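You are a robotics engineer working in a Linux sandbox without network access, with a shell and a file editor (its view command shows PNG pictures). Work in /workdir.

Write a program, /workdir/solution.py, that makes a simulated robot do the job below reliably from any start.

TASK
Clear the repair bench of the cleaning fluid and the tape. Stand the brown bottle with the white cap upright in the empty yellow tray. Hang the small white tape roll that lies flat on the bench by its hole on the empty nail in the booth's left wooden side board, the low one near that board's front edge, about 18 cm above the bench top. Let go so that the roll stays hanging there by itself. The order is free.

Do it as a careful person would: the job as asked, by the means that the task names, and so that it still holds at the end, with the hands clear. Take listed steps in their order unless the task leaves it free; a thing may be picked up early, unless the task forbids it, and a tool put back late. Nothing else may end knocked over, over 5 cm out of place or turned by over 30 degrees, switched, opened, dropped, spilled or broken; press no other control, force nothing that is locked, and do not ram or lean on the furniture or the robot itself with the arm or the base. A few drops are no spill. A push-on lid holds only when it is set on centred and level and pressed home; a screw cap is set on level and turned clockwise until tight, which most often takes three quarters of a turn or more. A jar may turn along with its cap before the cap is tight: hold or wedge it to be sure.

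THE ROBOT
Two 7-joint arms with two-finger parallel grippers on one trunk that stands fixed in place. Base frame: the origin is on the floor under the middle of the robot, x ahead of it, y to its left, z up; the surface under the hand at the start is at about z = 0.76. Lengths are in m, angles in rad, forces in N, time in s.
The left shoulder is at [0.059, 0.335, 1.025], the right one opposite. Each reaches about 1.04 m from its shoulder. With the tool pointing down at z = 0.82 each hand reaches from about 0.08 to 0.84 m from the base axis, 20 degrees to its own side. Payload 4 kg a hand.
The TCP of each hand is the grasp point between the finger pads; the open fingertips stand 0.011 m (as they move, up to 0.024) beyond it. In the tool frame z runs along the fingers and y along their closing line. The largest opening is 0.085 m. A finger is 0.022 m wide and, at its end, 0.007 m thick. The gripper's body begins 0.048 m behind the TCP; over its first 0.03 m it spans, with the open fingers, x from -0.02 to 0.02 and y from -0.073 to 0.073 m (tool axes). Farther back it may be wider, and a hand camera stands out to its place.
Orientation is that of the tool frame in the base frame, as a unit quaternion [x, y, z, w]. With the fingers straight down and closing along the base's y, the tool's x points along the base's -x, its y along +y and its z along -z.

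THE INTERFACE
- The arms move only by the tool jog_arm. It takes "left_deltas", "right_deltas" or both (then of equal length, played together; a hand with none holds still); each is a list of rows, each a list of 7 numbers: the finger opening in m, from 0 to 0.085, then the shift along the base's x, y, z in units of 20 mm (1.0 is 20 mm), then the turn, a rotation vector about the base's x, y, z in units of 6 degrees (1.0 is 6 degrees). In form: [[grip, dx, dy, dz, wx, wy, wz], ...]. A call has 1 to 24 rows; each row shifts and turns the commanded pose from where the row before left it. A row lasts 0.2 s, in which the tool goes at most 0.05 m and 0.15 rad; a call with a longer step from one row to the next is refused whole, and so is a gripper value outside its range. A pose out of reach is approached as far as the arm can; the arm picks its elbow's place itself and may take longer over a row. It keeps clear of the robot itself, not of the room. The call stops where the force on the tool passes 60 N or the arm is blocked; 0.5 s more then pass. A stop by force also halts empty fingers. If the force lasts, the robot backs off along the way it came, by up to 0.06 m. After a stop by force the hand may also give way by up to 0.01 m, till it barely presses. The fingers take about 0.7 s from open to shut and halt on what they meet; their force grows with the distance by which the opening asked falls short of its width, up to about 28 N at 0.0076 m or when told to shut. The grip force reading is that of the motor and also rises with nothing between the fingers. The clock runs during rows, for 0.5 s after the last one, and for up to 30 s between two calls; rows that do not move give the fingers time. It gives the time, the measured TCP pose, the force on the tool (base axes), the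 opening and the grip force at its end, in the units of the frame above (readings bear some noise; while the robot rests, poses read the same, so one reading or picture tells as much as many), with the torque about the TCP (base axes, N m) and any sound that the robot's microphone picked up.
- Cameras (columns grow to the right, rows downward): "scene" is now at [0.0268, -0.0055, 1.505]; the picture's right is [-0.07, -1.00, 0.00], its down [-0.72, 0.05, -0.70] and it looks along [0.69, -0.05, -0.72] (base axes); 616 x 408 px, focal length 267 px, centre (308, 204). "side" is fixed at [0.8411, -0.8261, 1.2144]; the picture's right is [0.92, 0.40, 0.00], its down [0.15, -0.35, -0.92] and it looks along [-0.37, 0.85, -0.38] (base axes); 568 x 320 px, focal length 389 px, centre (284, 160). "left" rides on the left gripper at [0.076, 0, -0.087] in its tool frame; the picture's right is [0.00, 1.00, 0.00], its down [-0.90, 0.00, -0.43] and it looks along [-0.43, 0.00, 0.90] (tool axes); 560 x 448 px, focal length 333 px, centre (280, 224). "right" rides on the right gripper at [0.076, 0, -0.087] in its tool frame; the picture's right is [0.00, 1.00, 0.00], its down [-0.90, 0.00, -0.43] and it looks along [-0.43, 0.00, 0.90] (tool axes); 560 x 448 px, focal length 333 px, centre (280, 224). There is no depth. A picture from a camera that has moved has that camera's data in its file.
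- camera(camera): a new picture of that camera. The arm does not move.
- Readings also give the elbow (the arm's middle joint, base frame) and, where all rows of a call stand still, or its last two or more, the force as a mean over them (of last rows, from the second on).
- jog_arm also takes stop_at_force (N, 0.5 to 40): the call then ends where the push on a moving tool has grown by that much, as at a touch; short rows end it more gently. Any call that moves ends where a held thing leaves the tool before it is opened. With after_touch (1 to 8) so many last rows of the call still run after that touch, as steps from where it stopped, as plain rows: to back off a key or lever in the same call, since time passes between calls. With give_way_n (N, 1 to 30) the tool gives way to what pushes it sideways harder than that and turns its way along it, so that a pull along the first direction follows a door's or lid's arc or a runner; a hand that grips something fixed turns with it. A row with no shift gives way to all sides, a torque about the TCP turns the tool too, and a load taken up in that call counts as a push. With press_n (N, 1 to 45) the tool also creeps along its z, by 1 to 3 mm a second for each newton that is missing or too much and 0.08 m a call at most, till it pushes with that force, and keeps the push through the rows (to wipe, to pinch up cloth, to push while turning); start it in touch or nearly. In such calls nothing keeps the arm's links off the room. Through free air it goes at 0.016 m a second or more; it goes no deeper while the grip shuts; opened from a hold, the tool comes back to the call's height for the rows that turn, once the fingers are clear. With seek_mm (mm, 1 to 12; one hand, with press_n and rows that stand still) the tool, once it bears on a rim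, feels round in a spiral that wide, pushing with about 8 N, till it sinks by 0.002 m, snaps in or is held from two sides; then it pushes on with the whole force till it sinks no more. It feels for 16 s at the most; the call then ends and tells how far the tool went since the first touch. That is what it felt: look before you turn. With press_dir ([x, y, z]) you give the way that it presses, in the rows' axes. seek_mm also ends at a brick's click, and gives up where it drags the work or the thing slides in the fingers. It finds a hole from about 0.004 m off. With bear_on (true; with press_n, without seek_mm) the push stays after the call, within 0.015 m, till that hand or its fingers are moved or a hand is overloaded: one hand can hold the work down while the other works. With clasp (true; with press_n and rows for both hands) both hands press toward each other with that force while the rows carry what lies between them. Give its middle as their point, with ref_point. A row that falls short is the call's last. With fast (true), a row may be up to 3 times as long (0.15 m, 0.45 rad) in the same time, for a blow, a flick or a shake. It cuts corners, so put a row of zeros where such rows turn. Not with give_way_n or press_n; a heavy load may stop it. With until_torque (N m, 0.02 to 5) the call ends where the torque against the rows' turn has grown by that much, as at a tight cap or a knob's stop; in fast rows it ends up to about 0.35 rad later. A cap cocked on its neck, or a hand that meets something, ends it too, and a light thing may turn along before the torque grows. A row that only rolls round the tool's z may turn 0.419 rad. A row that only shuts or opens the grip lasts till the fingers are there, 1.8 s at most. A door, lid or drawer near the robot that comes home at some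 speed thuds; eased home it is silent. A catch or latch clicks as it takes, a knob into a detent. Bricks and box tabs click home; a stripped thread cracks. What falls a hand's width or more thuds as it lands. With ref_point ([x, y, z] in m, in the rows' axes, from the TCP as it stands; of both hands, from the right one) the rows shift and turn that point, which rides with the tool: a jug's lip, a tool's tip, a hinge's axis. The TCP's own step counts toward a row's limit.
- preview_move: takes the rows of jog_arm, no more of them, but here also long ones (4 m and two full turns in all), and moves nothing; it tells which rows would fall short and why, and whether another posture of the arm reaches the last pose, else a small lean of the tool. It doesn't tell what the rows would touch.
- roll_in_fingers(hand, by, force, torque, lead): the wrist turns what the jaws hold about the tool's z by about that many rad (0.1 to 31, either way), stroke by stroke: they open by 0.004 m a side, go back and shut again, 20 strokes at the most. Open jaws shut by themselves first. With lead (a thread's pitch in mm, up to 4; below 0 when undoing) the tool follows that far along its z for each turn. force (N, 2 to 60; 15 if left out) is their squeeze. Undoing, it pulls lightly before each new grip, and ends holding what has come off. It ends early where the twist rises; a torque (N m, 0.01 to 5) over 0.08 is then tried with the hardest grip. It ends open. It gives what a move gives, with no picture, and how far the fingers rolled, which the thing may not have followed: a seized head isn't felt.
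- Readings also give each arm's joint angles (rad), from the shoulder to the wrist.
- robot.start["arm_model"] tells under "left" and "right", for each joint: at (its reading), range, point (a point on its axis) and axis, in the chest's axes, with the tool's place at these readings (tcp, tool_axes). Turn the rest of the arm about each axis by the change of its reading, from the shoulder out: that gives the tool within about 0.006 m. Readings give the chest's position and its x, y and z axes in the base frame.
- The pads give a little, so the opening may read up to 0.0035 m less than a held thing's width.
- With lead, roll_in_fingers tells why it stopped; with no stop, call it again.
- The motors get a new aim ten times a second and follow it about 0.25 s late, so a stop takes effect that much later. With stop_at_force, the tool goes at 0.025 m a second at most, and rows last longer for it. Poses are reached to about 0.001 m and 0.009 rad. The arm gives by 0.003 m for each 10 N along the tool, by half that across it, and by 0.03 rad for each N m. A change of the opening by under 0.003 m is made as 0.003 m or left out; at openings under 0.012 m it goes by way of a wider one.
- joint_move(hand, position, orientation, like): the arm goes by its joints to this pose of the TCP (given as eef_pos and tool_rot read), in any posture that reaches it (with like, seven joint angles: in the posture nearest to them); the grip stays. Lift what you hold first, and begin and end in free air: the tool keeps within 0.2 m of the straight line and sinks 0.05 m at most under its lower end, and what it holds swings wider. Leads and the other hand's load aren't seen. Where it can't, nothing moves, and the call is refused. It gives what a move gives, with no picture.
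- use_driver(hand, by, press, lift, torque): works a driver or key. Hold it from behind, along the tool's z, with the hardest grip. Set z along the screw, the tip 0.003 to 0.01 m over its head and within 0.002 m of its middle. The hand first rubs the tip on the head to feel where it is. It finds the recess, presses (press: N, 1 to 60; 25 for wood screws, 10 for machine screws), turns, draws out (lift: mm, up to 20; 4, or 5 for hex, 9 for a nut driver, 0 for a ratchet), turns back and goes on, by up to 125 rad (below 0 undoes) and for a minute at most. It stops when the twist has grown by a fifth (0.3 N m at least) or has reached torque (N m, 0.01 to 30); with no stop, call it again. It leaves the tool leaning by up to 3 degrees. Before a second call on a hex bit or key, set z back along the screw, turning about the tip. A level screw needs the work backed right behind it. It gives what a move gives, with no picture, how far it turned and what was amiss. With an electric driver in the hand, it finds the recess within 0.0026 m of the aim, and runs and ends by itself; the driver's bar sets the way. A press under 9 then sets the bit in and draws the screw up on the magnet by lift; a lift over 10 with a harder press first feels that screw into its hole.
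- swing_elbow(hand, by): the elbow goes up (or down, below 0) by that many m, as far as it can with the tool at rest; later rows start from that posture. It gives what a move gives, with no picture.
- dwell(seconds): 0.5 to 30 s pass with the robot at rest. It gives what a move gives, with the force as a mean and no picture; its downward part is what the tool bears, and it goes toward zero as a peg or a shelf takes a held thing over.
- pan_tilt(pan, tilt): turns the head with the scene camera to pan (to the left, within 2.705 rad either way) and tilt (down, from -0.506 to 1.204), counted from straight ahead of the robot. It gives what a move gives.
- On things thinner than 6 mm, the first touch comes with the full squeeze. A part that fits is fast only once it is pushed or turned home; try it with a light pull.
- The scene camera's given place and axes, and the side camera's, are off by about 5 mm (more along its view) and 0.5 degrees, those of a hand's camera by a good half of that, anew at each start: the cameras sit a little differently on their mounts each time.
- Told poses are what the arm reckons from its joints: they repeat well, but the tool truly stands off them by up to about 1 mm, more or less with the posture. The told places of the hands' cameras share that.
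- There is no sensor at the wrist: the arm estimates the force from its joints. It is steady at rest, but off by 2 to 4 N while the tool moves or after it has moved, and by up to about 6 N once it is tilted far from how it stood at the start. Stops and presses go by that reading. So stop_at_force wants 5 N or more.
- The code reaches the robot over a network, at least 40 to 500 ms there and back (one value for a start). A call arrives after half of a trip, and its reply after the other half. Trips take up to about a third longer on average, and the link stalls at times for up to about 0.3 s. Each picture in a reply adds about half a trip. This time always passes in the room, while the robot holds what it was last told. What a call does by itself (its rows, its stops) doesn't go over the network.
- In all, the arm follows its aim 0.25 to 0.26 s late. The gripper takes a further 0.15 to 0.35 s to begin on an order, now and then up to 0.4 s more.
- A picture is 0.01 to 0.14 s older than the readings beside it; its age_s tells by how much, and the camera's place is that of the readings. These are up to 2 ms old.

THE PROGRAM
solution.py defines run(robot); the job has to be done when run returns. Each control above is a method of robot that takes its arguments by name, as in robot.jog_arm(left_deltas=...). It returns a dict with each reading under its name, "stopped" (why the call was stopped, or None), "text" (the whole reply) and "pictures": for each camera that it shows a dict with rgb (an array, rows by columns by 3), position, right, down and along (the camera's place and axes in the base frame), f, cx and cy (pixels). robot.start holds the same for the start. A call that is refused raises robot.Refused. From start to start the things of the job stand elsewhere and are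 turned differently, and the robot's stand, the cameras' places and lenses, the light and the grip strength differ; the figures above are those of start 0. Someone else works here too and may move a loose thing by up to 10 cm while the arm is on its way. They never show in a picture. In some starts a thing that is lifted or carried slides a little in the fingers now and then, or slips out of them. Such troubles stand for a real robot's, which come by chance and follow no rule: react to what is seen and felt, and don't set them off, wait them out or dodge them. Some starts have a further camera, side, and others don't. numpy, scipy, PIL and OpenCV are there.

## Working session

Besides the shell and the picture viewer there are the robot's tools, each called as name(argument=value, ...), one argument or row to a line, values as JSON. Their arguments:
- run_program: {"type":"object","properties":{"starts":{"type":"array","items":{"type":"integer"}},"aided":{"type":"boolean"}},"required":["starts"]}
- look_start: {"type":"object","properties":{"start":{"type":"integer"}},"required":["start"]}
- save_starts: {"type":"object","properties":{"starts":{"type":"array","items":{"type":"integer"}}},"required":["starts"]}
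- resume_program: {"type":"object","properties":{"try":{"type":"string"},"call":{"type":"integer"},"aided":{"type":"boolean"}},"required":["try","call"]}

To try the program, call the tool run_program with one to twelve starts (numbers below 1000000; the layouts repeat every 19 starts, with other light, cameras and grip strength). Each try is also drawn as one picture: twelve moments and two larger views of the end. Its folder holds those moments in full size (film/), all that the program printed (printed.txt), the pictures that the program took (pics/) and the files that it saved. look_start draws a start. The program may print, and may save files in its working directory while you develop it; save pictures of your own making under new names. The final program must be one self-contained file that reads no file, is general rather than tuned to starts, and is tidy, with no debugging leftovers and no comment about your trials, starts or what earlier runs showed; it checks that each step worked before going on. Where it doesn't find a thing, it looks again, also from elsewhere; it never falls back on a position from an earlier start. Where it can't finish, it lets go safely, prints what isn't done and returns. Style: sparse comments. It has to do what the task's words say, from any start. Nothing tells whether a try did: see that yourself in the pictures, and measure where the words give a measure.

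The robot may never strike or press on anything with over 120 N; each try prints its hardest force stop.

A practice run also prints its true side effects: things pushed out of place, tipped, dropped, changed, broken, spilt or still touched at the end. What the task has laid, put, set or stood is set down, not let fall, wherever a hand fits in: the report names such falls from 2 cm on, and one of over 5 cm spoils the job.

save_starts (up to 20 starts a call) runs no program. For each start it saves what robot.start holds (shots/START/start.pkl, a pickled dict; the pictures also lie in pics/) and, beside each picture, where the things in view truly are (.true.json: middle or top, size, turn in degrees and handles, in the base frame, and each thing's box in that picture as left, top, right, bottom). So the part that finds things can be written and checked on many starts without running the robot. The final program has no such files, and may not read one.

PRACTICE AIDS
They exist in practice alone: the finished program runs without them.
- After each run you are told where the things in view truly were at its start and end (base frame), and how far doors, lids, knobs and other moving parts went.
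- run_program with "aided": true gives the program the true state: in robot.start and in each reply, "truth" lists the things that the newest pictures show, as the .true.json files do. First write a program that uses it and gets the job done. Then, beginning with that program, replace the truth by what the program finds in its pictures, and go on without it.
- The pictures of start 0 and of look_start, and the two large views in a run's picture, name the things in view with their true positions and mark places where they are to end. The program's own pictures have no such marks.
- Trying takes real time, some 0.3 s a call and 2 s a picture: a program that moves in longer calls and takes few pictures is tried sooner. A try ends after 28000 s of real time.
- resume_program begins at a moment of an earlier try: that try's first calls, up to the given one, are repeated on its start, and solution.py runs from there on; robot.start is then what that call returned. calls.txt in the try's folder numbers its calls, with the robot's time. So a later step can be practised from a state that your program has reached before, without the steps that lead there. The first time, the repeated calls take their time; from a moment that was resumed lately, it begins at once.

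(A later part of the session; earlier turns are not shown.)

```bash
cd /workdir && cat p_act.py; cat p_dev.py; cat build.sh
```

```text
class Trouble(Exception):
    """A step did not work."""


class Hand:
    """The right arm. Its azimuth is counted on past 360 degrees, which follows the wrist's winding."""

    WRIST, NEAREST, FARTHEST = 0.3095, 0.27, 0.722

    def __init__(self, robot):
        self.robot, self.state = robot, dict(robot.start)
        self.shoulder = np.add(self.state["chest position"], self.state["arm_model"]["right"]["point"][1])
        self.azimuth = 220 + np.degrees(self.state["right_joint angles"][6])
        self.opening, self.held_width, self.mount = 0.085, None, np.zeros(6)
        self.read(robot.start)

    def read(self, reply):
        self.state.update(reply)
        self.p = np.array(self.state["right_eef_pos"])
        self.R = Rotation.from_quat(self.state["right_tool_rot"]).as_matrix()
        self.width = self.state["right_grip_width"]
        self.azimuth += (bearing(self.R[:, 1]) - 90 - self.azimuth + 180) % 360 - 180
        self.pitch = np.degrees(np.arctan2(-self.R[2, 2], self.R[:, 2] @ heading(self.azimuth)))

    def reaches(self, p, R):
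        return self.NEAREST < np.linalg.norm(p - self.WRIST * R[:, 2] - self.shoulder) < self.FARTHEST

    def holds(self):
        return self.held_width is not None and abs(self.width - self.held_width) < 0.004

    def jog(self, rows, **options):
        self.read(self.robot.jog_arm(right_deltas=[[self.opening, *map(float, r)] for r in rows], **options))
        stopped = self.state.get("stopped") or ""
        if self.held_width is not None and ("left the tool" in stopped or not self.holds()):
            self.held_width = None
            raise Trouble("it slipped out of the fingers")
        return stopped

    def grip(self, opening):
        self.opening, self.held_width = float(opening), None
        self.jog([np.zeros(6)])

    def grasp(self, width):
        self.grip(width - 0.011)
        if abs(self.width - width) > 0.005:
            raise Trouble("the fingers did not close on it")
        self.held_width = self.width

    def glide(self, p, azimuth, pitch, step, **options):
        """A straight move; returns why it was stopped, if it was."""
        start, end = np.array([*self.p, self.azimuth, self.pitch]), np.array([*p, azimuth, pitch])
        count = int(np.ceil(max(np.linalg.norm((end - start)[:3]) / step,
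                                np.linalg.norm((end - start)[3:]) / min(7.5, 300 * step), 1)))
        rows, before = [], self.R
        for pose in np.linspace(start, end, count + 1)[1:]:
            R = aim(*pose[3:])
            turn = Rotation.from_matrix(R @ before.T).as_rotvec(degrees=True)
            rows.append(np.append((end - start)[:3] / count / 0.02, turn / 6))
            before = R
        for k in range(0, count, 22):
            stopped = self.jog(rows[k:k + 22], **options)
            if stopped:
                return stopped
        return ""

    def move(self, p, azimuth=None, pitch=None, step=0.035):
        azimuth = self.azimuth if azimuth is None else azimuth
        pitch = self.pitch if pitch is None else pitch
        for slack in (0.003, 0.008):
            stopped = self.glide(p, azimuth, pitch, step)
            if stopped:
                raise Trouble(stopped)
            if np.linalg.norm(self.p - p) < slack:
                return
        raise Trouble("the arm fell short of its aim")

    def feel(self, p, force=6, step=0.002):
        """Creeps toward p; tells whether it touched something on the way."""
        stopped = self.glide(p, self.azimuth, self.pitch, step, stop_at_force=force)
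        return bool(stopped) or np.linalg.norm(self.p - p) > 0.004

    def feel_on(self, p, least, step=0.002):
        """Like feel, but a stop more than least short of p is tried again, in case it was noise."""
        for _ in range(2):
            touched = self.feel(p, step=step)
            if not touched or np.linalg.norm(self.p - p) < least:
                return touched
        raise Trouble("something is in the way")

    def look(self):
        reply = self.robot.camera(camera="right")
        self.read(reply)
        view = View(reply["pictures"]["right"], (self.p, self.R), self.width)
        view.remount(self.mount)
        return view

    @staticmethod
    def spheres(p, R, width):
        """Middles and radii of spheres that cover the hand and wrist."""
        half = [(0, width / 2 + 0.002, tip_reach(width) - 0.008, 0.011), (0, width / 2 + 0.012, -0.025, 0.018),
                (0, 0.05, -0.06, 0.025), (0.07, 0.025, -0.175, 0.033)]
        middle = [(0.082, 0, -0.1, 0.021), (-0.04, 0, -0.1, 0.022), (0, 0, -0.09, 0.04)]
        middle += [(0, 0, z, 0.048) for z in (-0.14, -0.2, -0.26, -0.31)]
        balls = np.vstack([half, np.multiply(half, [1, -1, 1, 1]), middle])
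        return p + balls[:, :3] @ R.T, balls[:, 3]


class Job:
    # TCP, azimuth and pitch of the poses from which the bench is looked over
    SURVEY = [((0.48, -0.10, 1.05), 360, 75), ((0.52, -0.12, 1.05), 285, 90), ((0.60, -0.15, 1.05), 190, 85),
              ((0.52, -0.15, 1.05), 90, 80), ((0.56, -0.12, 1.05), 55, 55), ((0.66, -0.10, 1.00), 85, 45),
              ((0.68, -0.14, 0.97), 45, 60)]
    FURTHER = [((0.38, 0.06, 1.05), 90, 95), ((0.45, -0.45, 1.08), 90, 95), ((0.60, -0.35, 1.08), 190, 90)]
    HUB = np.array([0.5, -0.14, 1.06])
    CARRY, HANG_PITCH, TRIES = 0.055, 20, 6

    def __init__(self, robot):
        self.robot, self.hand = robot, Hand(robot)
        self.bench, self.views = BENCH_GUESS, []
        self.corner = self.bottle = self.tray = self.roll = self.nail = None
        self.roll_home = self.taken_from = self.foot = self.carry_pitch = None

    # Getting about

    def lane(self):
        """The y up to which the hand stays clear of all that hangs at the side board."""
        return (0.15 if self.corner is None else self.corner[1]) - 0.17

    def travel(self, p, azimuth, pitch):
        """Goes to a pose over the top of the things on the bench and round the booth's corner."""
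        hand, p, height = self.hand, np.array(p, float), self.bench + 0.21
        if hand.p[1] > self.lane() and hand.pitch < 80:
            hand.move(hand.p - hand.R[:, 2] * min(0.1, (hand.p[1] - self.lane()) * 2))
        if hand.p[2] < height - 0.01:
            hand.move([*hand.p[:2], height], step=0.025)
        if hand.p[1] > self.lane() + 0.01:
            hand.move([hand.p[0], self.lane(), hand.p[2]])
        if abs(azimuth - hand.azimuth) > 80 and min(pitch, hand.pitch) < 75:
            hand.move(self.HUB, pitch=90)
            hand.move(self.HUB, azimuth)
        way = np.array([p[0], min(p[1], self.lane()), max(p[2], height)])
        if not hand.reaches(way, aim(azimuth, pitch)):
            way[:2] += (self.HUB - way)[:2] * 0.15
        for q in (way, np.array([*p[:2], way[2]]), p):
            if q is way or np.linalg.norm(q - hand.p) > 0.004:
                hand.move(q, azimuth, pitch)

    def crowding(self, p, R, width, things):
        """A cost for how near the hand comes to the side board, its leads and the given things."""
        middles, radii = Hand.spheres(p, R, width)

        def box_gap(beyond):
            return (np.linalg.norm(np.maximum(beyond, 0), axis=1) + np.minimum(beyond.max(1), 0) - radii).min()

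        gaps = []
        if self.corner is not None:
            beyond = (self.corner - middles)[:, :2]
            gaps += [box_gap(beyond) - 0.01, box_gap(beyond - [0, 0.085]) / 4]
        if "tray" in things and self.tray is not None:
            flat = np.abs((middles - self.tray.middle) @ self.tray.axes.T) - TRAY_HALF
            gaps.append(box_gap(np.column_stack([flat, middles[:, 2] - self.bench - TRAY_H])) - 0.004)
        if "bottle" in things and self.bottle is not None:
            offset = middles - self.bottle.foot
            along = offset @ self.bottle.axis
            across = np.linalg.norm(offset - along[:, None] * self.bottle.axis, axis=1)
            gaps.append(box_gap(np.column_stack([across - BOTTLE_R, along - BOTTLE_H, -along])) - 0.025)
        return -4000 * np.minimum(gaps, 0).sum()

    def plan(self, tcp, options, width, things):
        """The cheapest (azimuth, pitch, cost) option that is in reach; tcp(R) gives the hand's place."""
        usable = []
        for azimuth, pitch, cost in options:
            R = aim(azimuth, pitch)
            poses = [tcp(R) + d for d in (0, -0.08 * R[:, 2], self.CARRY * UP)]
            if all(self.hand.reaches(p, R) for p in poses):
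                usable.append((cost + max(self.crowding(p, R, width, things) for p in poses), azimuth, pitch))
        if not usable:
            raise Trouble("it is out of reach")
        return min(usable)[1:]

    # Looking

    def park_left(self):
        shift = np.array([0.30, 0.42, 1.12]) - self.hand.state["left_eef_pos"]
        count = int(np.linalg.norm(shift) / 0.04) + 1
        self.hand.read(self.robot.jog_arm(left_deltas=[[0.085, *map(float, shift / count / 0.02), 0, 0, 0]] * count))

    def recalibrate(self):
        self.hand.mount, points = calibrate(self.views)
        self.bench = bench_height(points)

    def survey(self):
        self.views = []
        for pose in self.SURVEY:
            self.hand.move(np.array(pose[0]), *pose[1:])
            self.views.append(self.hand.look())
        self.recalibrate()
        corner, score = find_board(self.views, self.bench)
        self.corner = corner if score > 0.3 else None
        self.bottle, self.tray = self.bottle_in(self.views), self.tray_in(self.views)
        self.roll = self.roll_home = self.roll_in(self.views)

    def bottle_in(self, views):
        bottle, score = find_bottle(views, self.bench)
        return bottle if score > 0.5 else None

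    def tray_in(self, views):
        tray, score = find_tray(views, self.bench)
        return tray if score > 0.6 else None

    def roll_in(self, views):
        roll, score = max((find_flat_roll(v, self.bench) for v in views), key=lambda f: f[1])
        return roll if score > 0.72 else None

    def search(self, find, name):
        """Looks from here, then from one lookout after another."""
        self.hand.grip(0.085)
        views = [self.hand.look()]
        for pose in self.SURVEY[::-1] + self.FURTHER:
            self.travel(*pose)
            views.append(self.hand.look())
            found = find(views[-3:])
            if found is not None:
                return found
        raise Trouble(f"the {name} is not to be seen")

    # The bottle

    def reach_bottle(self):
        """Brings the open fingers round the bottle; tells whether it stayed where it was seen."""
        hand, bottle = self.hand, self.bottle
        if bottle.upright:
            options = [(a, p, 0.3 * abs(a - 45) + 1.5 * (50 - p)) for a in range(25, 120, 5) for p in range(35, 51, 5)]
        else:
            options = [((bearing(bottle.axis) - 25) % 360 + 25, p, 125 - p) for p in (125, 120, 115)]

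        def tcp(R):
            return self.bottle.foot + 0.064 * self.bottle.axis - 0.006 * R[:, 2]

        azimuth, pitch = self.plan(tcp, options, 0.076, ["tray"])
        R, views = aim(azimuth, pitch), []
        hand.grip(0.076)
        self.travel(tcp(R) - 0.15 * R[:, 2], azimuth, pitch)
        for stand_off in (0.15, 0.10, 0.07, 0.045, 0.02, 0.0):
            hand.move(tcp(R) - stand_off * R[:, 2], azimuth, pitch, step=0.012)
            view = hand.look()
            seen, score = fit_bottle([view], self.bottle)
            if score < 0.35 or np.linalg.norm(seen.foot - self.bottle.foot) > (0.012 if views else 0.03):
                hand.move(tcp(R) - 0.15 * R[:, 2], step=0.02)
                self.bottle = self.bottle_in([hand.look()])
                return False
            views.append(view)
            if stand_off > 0.04:
                self.bottle = fit_bottle(views[-3:], seen, rise=0.004)[0] if len(views) > 1 else seen
        return True

    def lift_bottle(self, fussy):
        hand, bottle = self.hand, self.bottle
        self.taken_from = bottle.foot + (0 if bottle.upright else 0.06 * bottle.axis - BOTTLE_R * UP), hand.azimuth
        hand.grasp(2 * BOTTLE_R)
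        self.foot, self.bottle = hand.R.T @ (bottle.foot - hand.p) * [1, 0, 1], None
        if not bottle.upright:
            pitch = hand.pitch - 90
            hand.move(hand.p + (self.CARRY + 0.06) * UP, step=0.01)
            spot = np.array([*self.HUB[:2], hand.p[2]])
            hand.move(spot, pitch=90, step=0.015)
            hand.move(spot, 90, step=0.02)
            hand.move(spot, 90, pitch, step=0.015)
        self.carry_pitch, gripped = hand.pitch, self.foot
        self.raise_bottle()
        if fussy and np.linalg.norm(self.foot - gripped) > 0.012:
            raise Trouble("the bottle has slid in the fingers")
        if hand.p[1] > self.lane():
            hand.move(hand.p - 0.08 * heading(hand.azimuth), step=0.015)

    def held_foot(self):
        return self.hand.p + self.hand.R @ self.foot

    def look_past_bottle(self):
        """Notes how the bottle sits in the fingers; returns the picture with the bottle masked."""
        view = self.hand.look()
        foot, score = fit_held_bottle(view, self.held_foot())
        if score > 0.35:
            self.foot = self.hand.R.T @ (foot - self.hand.p)
        view.hide(Bottle(self.held_foot()).hull(0.003))
        return view

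    def raise_bottle(self):
        for _ in range(2):
            lack = self.bench + self.CARRY - self.held_foot()[2]
            if lack > 0.004:
                self.hand.move(self.hand.p + lack * UP, step=0.01)
                self.look_past_bottle()

    def bring_foot_to(self, p, azimuth, step):
        self.hand.move(p - aim(azimuth, self.carry_pitch) @ self.foot, azimuth, self.carry_pitch, step=step)

    def touch_down(self, level):
        """Lowers the bottle till it stands on something at about this level."""
        if not self.hand.feel_on(self.hand.p + (level - 0.018 - self.held_foot()[2]) * UP, 0.029):
            raise Trouble("nothing is felt under the bottle")

    def watch_tray(self):
        """Finds the tray anew past the bottle in the hand; tells whether it is in sight."""
        view = self.look_past_bottle()
        tray, score = fit_tray([view], self.tray)
        if score < 0.65:
            tray = self.tray_in([view])
        elif score - agreement([self.tray.match(view)]) < 0.03:
            tray = self.tray
        self.tray = tray or self.tray
        return tray is not None

    def regain_tray(self):
        hand, start = self.hand, (self.hand.p, self.hand.azimuth)
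        for back, turn in ((0.06, 0), (0.13, 0), (0.1, 35), (0.13, 70), (0.1, -20)):
            azimuth = max(start[1] + turn, 25)
            p = start[0] - back * heading(azimuth)
            if hand.reaches(p, aim(azimuth, self.carry_pitch)):
                hand.move(p, azimuth, self.carry_pitch, step=0.015)
                if self.watch_tray():
                    return
        self.tray = None
        raise Trouble("the tray is out of sight")
< truncated lines 327-370 >
...130, 10) for p in (55, 65, 75)]
            azimuth, pitch = self.plan(tcp, options, 0.076, ["bottle"])
            self.travel(tcp(aim(azimuth, pitch)), azimuth, pitch)
            views.append(self.hand.look())
        bottle, score = fit_bottle(views, self.bottle, rise=0.003)
        self.bottle = bottle if score > 0.55 else self.bottle_in(views)
        if self.bottle is None:
            return False
        for view in views:
            view.hide(self.bottle.hull(0.003))
        tray, score = fit_tray(views, self.tray)
        self.tray = tray if score > 0.65 else self.tray_in(views)
        return self.tray is not None and self.bottle.upright and self.tray.room(self.bottle.foot) > BOTTLE_R - 0.004

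    def tidy_bottle(self, attempt):
        self.tray = self.tray or self.search(self.tray_in, "tray")
        for _ in range(self.TRIES):
            self.bottle = self.bottle or self.search(self.bottle_in, "bottle")
            if self.tray.room(self.bottle.foot) > 0 and self.bottle_stands_in_tray():
                return
            if self.bottle is None or self.tray is None:
                raise Trouble("the bottle or the tray is not where it was")
            if self.reach_bottle():
                self.lift_bottle(fussy=attempt < 4)
                self.set_bottle_in_tray()
        raise Trouble("the bottle could not be got into the tray")

    # The tape roll

    def look_from(self, place, azimuth, pitch):
        """A picture with the camera at this place, the hand turned as far as its reach asks."""
        for azimuth in range(azimuth, 40, -5):
            R = aim(azimuth, pitch)
            p = place - R @ [0.076, 0, -0.087]
            if self.hand.reaches(p, R):
                break
        if self.hand.p[2] < self.bench + 0.17 or np.linalg.norm(p - self.hand.p) > 0.15 or self.hand.pitch > 60:
            self.travel(p, azimuth, pitch)
        else:
            self.hand.move(p, azimuth, pitch, step=0.025)
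        return self.hand.look()

    def locate_nail(self, attempt):
        shift = -np.array([0.012 * (attempt % 3), 0.01 * (attempt % 2), 0.006 * attempt])
        if self.corner is None or attempt == 3:
            self.travel(*self.SURVEY[3])
            self.survey()
        if self.corner is None:
            raise Trouble("the side board is not to be seen")
        self.hand.grip(0.05)
        stands = [((-0.01, -0.235, 0.19), 70, 25), ((0.06, -0.245, 0.26), 85, 45), ((0.125, -0.24, 0.19), 80, 25)]
        views = [self.look_from(self.corner + offset + shift, a, p) for offset, a, p in stands]
        self.views = self.views[:len(self.SURVEY)] + views
        self.recalibrate()
        nail, score = find_nail(views, self.corner)
        if score < 0.09:
            raise Trouble("no nail is to be seen")
        stands = [((0.005, -0.17, -0.005), 90, 25), ((-0.045, -0.16, -0.005), 75, 25)]
        closer = [self.look_from(nail + offset, a, p) for offset, a, p in stands]
        self.nail, score = find_nail(closer + views[1:], self.corner)
        if score < 0.11 or np.linalg.norm(self.nail - nail) > 0.008:
            self.nail = None
            raise Trouble("the nail is not confirmed from nearer")

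    def roll_grip(self, middle, R):
        """The TCP that puts the fingertips beside the flat roll, just clear of the bench."""
        tips = middle + UP * (0.002 - ROLL_H / 2 + 0.011 * abs(R[2, 0]))
        return tips - tip_reach(2 * ROLL_R) * R[:, 2]

    def plan_roll_grip(self, view=None):
        if view is not None:
            view.hide(np.vstack([self.roll + (ROLL_R + 0.001) * circle(UP) + h * UP for h in (-0.007, 0.007)]))
        options = []
        for azimuth in range(30, 390, 10):
            cost = 0.15 * abs(azimuth - 90)
            if view is not None:
                span = np.concatenate([np.linspace(-0.033, -0.018, 6), np.linspace(0.018, 0.033, 6)])
                under = grid(np.linspace(-0.014, 0.014, 9), span) @ [heading(azimuth), heading(azimuth + 90)]
                busy = np.maximum(view.white, view.yellow) * view.clear
                cost += 200 * view.sample(busy, self.roll - 0.004 * UP + under).mean()
            options += [(azimuth, 90 + self.HANG_PITCH, cost)]
            options += [(azimuth, pitch, cost + 100) for pitch in (90, 70, 55, 42)]
        return self.plan(lambda R: self.roll_grip(self.roll, R), options, 0.05, ["tray", "bottle"])

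    def pick_roll(self):
        """Returns the roll's middle in the tool's axes, or None if it is no longer where it was."""
        hand = self.hand
        azimuth, pitch = self.plan_roll_grip()
        R = aim(azimuth, pitch)
        way = UP if pitch > 80 else -R[:, 2]
        hand.grip(0.06)
        self.travel(self.roll_grip(self.roll, R) + 0.15 * way, azimuth, pitch)
        view = hand.look()
        before, self.roll = self.roll, self.roll_in([view])
        if self.roll is None or np.linalg.norm(self.roll - before) > 0.02:
            return None
        azimuth, pitch = self.plan_roll_grip(view)
        R = aim(azimuth, pitch)
        way = UP if pitch > 80 else -R[:, 2]
        if abs(azimuth - hand.azimuth) + abs(pitch - hand.pitch) > 5:
            self.travel(self.roll_grip(self.roll, R) + 0.15 * way, azimuth, pitch)
        hand.grip(0.048)
        for stand_off in (0.08, 0.045, 0.02, 0.0):
            p = self.roll_grip(self.roll, R) + stand_off * way
            if stand_off:
                hand.move(p, azimuth, pitch, step=0.015)
            elif hand.feel(p, force=8, step=0.003):
                hand.move(hand.p + 0.002 * UP, step=0.003)
            seen, score = fit_roll([hand.look()], self.roll, UP, (0.007, 0.007, 0.004 if stand_off < 0.05 else 0))
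            if score < 0.7 or np.linalg.norm((seen - self.roll)[:2]) > 0.005:
                hand.move(hand.p + (0.15 - stand_off) * way, step=0.02)
                self.roll = self.roll_in([hand.look()])
                return None
            self.roll = seen
        if (hand.p - self.roll_grip(self.roll, R))[2] > 0.004:
            raise Trouble("the fingers do not get down beside the roll")
        self.taken_from = hand.p, azimuth, pitch
        hand.grasp(2 * ROLL_R)
        hold = hand.R.T @ (self.roll - hand.p) * [1, 0, 1]
        self.roll = None
        hand.move(hand.p + 0.05 * way, azimuth, pitch, step=0.012)
        if pitch != 90 + self.HANG_PITCH:
            self.bring_roll_out(pitch)
            return None
        return hold

    def bring_roll_out(self, pitch):
        """Lays a roll that could only be taken askew on the open bench."""
        middle = np.array([*(self.HUB if self.roll_home is None else self.roll_home)[:2], self.bench + ROLL_H / 2])
        options = [(a, pitch, abs(a - 90)) for a in range(30, 180, 10)]
        azimuth, _ = self.plan(lambda R: self.roll_grip(middle, R), options, 0.05, ["tray", "bottle"])
        self.taken_from = self.roll_grip(middle, aim(azimuth, pitch)), azimuth, pitch
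        self.put_roll_back()
        self.roll = middle

    def roll_in_hand(self, hold):
        hand, tilt = self.hand, np.radians(self.HANG_PITCH)
        axis = hand.R @ [-np.sin(tilt), 0, np.cos(tilt)]
        middle, score = fit_roll([hand.look()], hand.p + hand.R @ hold, axis, (0.007, 0.007, 0))
        return hand.R.T @ (middle - hand.p) if score > 0.3 else hold

    def hang_roll(self, hold):
        hand, inward, nail = self.hand, heading(90), self.nail
        options = [(a, self.HANG_PITCH, 90 - a) for a in range(90, 65, -5)]
        reachable = [a for a, p, _ in options if hand.reaches(nail + 0.015 * inward - aim(a, p) @ hold, aim(a, p))]
        azimuth = reachable[0] if reachable else options[-1][0]
        R = aim(azimuth, self.HANG_PITCH)
        before = nail - (ROLL_H / 2 + 0.01) * inward
        self.travel(before - R @ hold - 0.13 * R[:, 2], azimuth, self.HANG_PITCH)
        for stand_off in (0.03, 0.0):
            hand.move(before - R @ hold - stand_off * R[:, 2], azimuth, self.HANG_PITCH, step=0.015)
            hold = self.roll_in_hand(hold)
        hand.move(before - R @ hold, azimuth, self.HANG_PITCH, step=0.008)
        # In till the roll bears on the wood, then down till the nail bears the roll
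        if hand.feel_on(nail + 0.02 * inward - R @ hold, 0.018):
            hand.move(hand.p - 0.001 * inward, step=0.002)
        if not hand.feel_on(np.array([*hand.p[:2], (nail - R @ hold)[2] - HOLE_R - 0.016]), 0.025, step=0.0015):
            raise Trouble("the nail is not felt in the roll's hole")
        self.let_go(0.044, 0.07)

    def roll_hangs(self):
        """Judges from two new pictures, taken from either side."""
        if self.nail is None:
            return False
        stands = [((0.0, -0.18, 0.0), 90, 25), ((-0.06, -0.17, 0.01), 70, 25)]
        views = [self.look_from(self.nail + offset, a, p) for offset, a, p in stands]
        middle, score = fit_roll(views, self.nail + [0, 0.011, -HOLE_R], heading(90), (0.008, 0.008, 0.01))
        return score > 0.4 and middle[1] > self.nail[1] + 0.002

    def tidy_roll(self, attempt):
        if self.nail is None:
            self.locate_nail(attempt)
        for _ in range(self.TRIES):
            if self.roll is None:
                self.roll = self.search(self.roll_in, "tape roll")
            hold = self.pick_roll()
            if hold is not None:
                self.hang_roll(hold)
                if not self.roll_hangs():
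                    raise Trouble("the roll does not hang on the nail")
                return
        raise Trouble("the roll could not be got between the fingers")

    # Recovering

    def put_roll_back(self):
        hand, (p, azimuth, pitch) = self.hand, self.taken_from
        opening = hand.width + 0.02
        self.travel(p + self.CARRY * UP, azimuth, pitch)
        hand.move(p + 0.012 * UP, step=0.012)
        hand.feel(p - 0.01 * UP)
        self.let_go(opening, 0.1)

    def recover(self):
        """Leaves the hand empty and clear, and notes what it sees from there."""
        hand = self.hand
        if hand.holds() and hand.width > ROLL_R + BOTTLE_R:
            self.put_bottle_back()
        elif hand.holds():
            if hand.p[1] > self.lane() and hand.pitch < 30:
                self.nail = None
                hand.move(hand.p + 0.008 * UP, step=0.004)
                hand.move(hand.p - 0.04 * heading(90), step=0.008)
            self.put_roll_back()
        else:
            self.let_go(min(0.076, max(hand.width + 0.035, 0.045)), 0.08 if hand.p[2] < self.bench + 0.2 else 0.0)
        view = hand.look()
        self.bottle = self.bottle or self.bottle_in([view])
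        self.roll = self.roll_in([view]) if self.roll is None else self.roll

    def persist(self, step):
        """Tries a step till it works; tells whether it did."""
        for attempt in range(self.TRIES):
            try:
                step(attempt)
                return True
            except (Trouble, self.robot.Refused) as trouble:
                print(f"Trying again: {trouble}")
            for _ in range(2):
                try:
                    self.recover()
                    break
                except (Trouble, self.robot.Refused) as trouble:
                    print(f"While recovering: {trouble}")
        return False

    def do(self):
        self.park_left()
        self.persist(lambda _: self.survey())
        self.persist(self.tidy_bottle)
        roll_done = self.persist(self.tidy_roll)
        bottle_done = self.persist(self.tidy_bottle)
        self.persist(lambda _: self.travel(self.HUB, 90, 80))
        print("The bottle stands in the tray." if bottle_done else "Not done: the bottle is not in the tray.")
        print("The tape roll hangs on the nail." if roll_done else "Not done: the tape roll is not on the nail.")


def run(robot):
    Job(robot).do()


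# ---- development wrapper ----
import pickle, builtins, traceback, time as _time
np.set_printoptions(precision=4, suppress=True, linewidth=200)
_LOG, _T = [], {}
def _tr(*a):
    with open('trace.txt', 'a') as f: builtins.print(*a, file=f)
def print(*a):
    builtins.print(*a); _tr('PRINT', *a)
def _short(x):
    if isinstance(x, Bottle): return f'Bottle({x.foot},{"up" if x.upright else round(bearing(x.axis))})'
    if isinstance(x, Tray): return f'Tray({x.middle},{x.turn:.0f})'
    if isinstance(x, (tuple, list)): return '(' + ','.join(_short(y) for y in x) + ')'
    if isinstance(x, float): return '%.3f' % x
    if isinstance(x, View): return 'V'
    if isinstance(x, np.ndarray) and x.size > 9: return str(x.shape)
    return str(x)
_depth = [0]
def _wrapf(name):
    f = globals()[name]
    def g(*a, **k):
        _depth[0] += 1
        try: r = f(*a, **k)
        finally: _depth[0] -= 1
        if not _depth[0]: _tr('   ', name, _short(r))
        return r
    globals()[name] = g
for _n in 'fit_held_bottle fit_bottle find_bottle fit_tray find_tray fit_roll find_flat_roll find_board find_nail calibrate bench_height'.split(): _wrapf(_n)
def _wrapm(cls, name):
    f = getattr(cls, name)
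    def g(self, *a, **k):
        _tr('>', name)
        r = f(self, *a, **k)
        if r is not None: _tr('<', name, _short(r))
        return r
    setattr(cls, name, g)
for _n in 'reach_bottle lift_bottle put_bottle_back set_bottle_in_tray bottle_stands_in_tray locate_nail pick_roll hang_roll roll_hangs recover put_roll_back search regain_tray plan roll_in_hand'.split(): _wrapm(Job, _n)
_read, _jog, _look = Hand.read, Hand.jog, Hand.look
def _read2(self, r):
    _read(self, r)
    t = r.get('truth')
    for th in (t['things'] if isinstance(t, dict) else t or []):
        n = th['name']; p = np.array(th.get('centre', th.get('top')))
        if n in ('solvent bottle', 'yellow parts tray', 'paper tape roll', 'paper tape roll nail'):
            if n not in _T or np.linalg.norm(_T[n]['p'] - p) > .0015: _tr('        true', n, p, th.get('tilt'), th.get('yaw'))
            _T[n] = dict(th, p=p)
def _jog2(self, rows, **k):
    try: return _jog(self, rows, **k)
    finally:
        s = self.state
        _tr(f'{s["time"]:.0f}', self.p, f'{self.azimuth:.0f}/{self.pitch:.0f} w{self.width} q{np.round(s["right_joint angles"], 1)} F{s["right_contact_force"]}', 'feel' if k else '', (s['stopped'] or '')[:75], ' '.join(l for l in s['text'].split('\n') if 'sound' in l or 'hear' in l or 'short' in l))
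def _look2(self):
    v = _look(self)
    _LOG.append(dict(rgb=v.rgb, position=v.told[0], right=v.told[1][:, 0], down=v.told[1][:, 1], along=v.told[1][:, 2], f=v.f, cx=v.centre[0] + .5, cy=v.centre[1] + .5, pose=v.tool, width=v.width, mount=self.mount, tag=str(len(_LOG)), cam='right', truth={k: dict(x) for k, x in _T.items()}))
    _tr('  look', len(_LOG) - 1)
    return v
Hand.read, Hand.jog, Hand.look = _read2, _jog2, _look2
_run = run
def run(robot):
    try: _run(robot)
    finally: pickle.dump(_LOG, open('log.pkl', 'wb'))
cat p_core.py p_see.py > lib.py
cat p_core.py p_see.py p_act.py > final.py
cat final.py p_dev.py > solution.py
python3 -c "import solution"
```

```bash
cd /workdir && sed -n 322,375p p_act.py
```

```text
                hand.move(p, azimuth, self.carry_pitch, step=0.015)
                if self.watch_tray():
                    return
        self.tray = None
        raise Trouble("the tray is out of sight")

    def lower_into_tray(self):
        """Tells whether the bottle got down into the tray, which may be moved meanwhile."""
        goal = self.tray.middle
        options = [(a, self.carry_pitch, abs(a - 45)) for a in range(25, 135, 5)]
        azimuth, _ = self.plan(lambda R: goal - R @ self.foot, options, 0.076, [])
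        for height in (self.CARRY, TRAY_H + 0.012):
            self.bring_foot_to(goal + height * UP, azimuth, 0.015)
            if not self.watch_tray() or np.linalg.norm(self.tray.middle - goal) > 0.006:
                return False
        self.touch_down(self.bench + TRAY_FLOOR)
        return self.watch_tray() and self.tray.room(self.held_foot()) > BOTTLE_R

    def set_bottle_in_tray(self):
        for _ in range(self.TRIES):
            if self.lower_into_tray():
                self.bottle = Bottle([*self.held_foot()[:2], self.bench + TRAY_FLOOR])
                return self.let_go(0.076, 0.1)
            self.raise_bottle()
            if not self.watch_tray():
                self.regain_tray()
        raise Trouble("the bottle could not be brought over the tray")

    def put_bottle_back(self):
        spot, azimuth = self.taken_from
        self.raise_bottle()
        self.bring_foot_to(np.array([*spot[:2], self.bench + self.CARRY]), min(azimuth, 130), 0.015)
        self.look_past_bottle()
        self.touch_down(spot[2])
        self.bottle = Bottle([*self.held_foot()[:2], spot[2]])
        self.let_go(0.076, 0.1)

    def let_go(self, opening, back):
        self.hand.grip(opening)
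        self.hand.move(self.hand.p - back * self.hand.R[:, 2], step=0.012)

    def bottle_stands_in_tray(self):
        """Judges from two new pictures, taken from either side."""
        views, target = [], self.bottle.foot + 0.04 * UP
        for turn in (0, 40):
            def tcp(R):
                return target - 0.16 * R[:, 2] + 0.05 * UP

            options = [(a, p, abs(a - 45 - turn) + abs(p - 65)) for a in range(35, 130, 10) for p in (55, 65, 75)]
            azimuth, pitch = self.plan(tcp, options, 0.076, ["bottle"])
            self.travel(tcp(aim(azimuth, pitch)), azimuth, pitch)
            views.append(self.hand.look())
        bottle, score = fit_bottle(views, self.bottle, rise=0.003)
        self.bottle = bottle if score > 0.55 else self.bottle_in(views)
```

```bash
cd /workdir && cp final.py solution.py && cmp final.py keep/v008.py && echo same
```

```text
same
```

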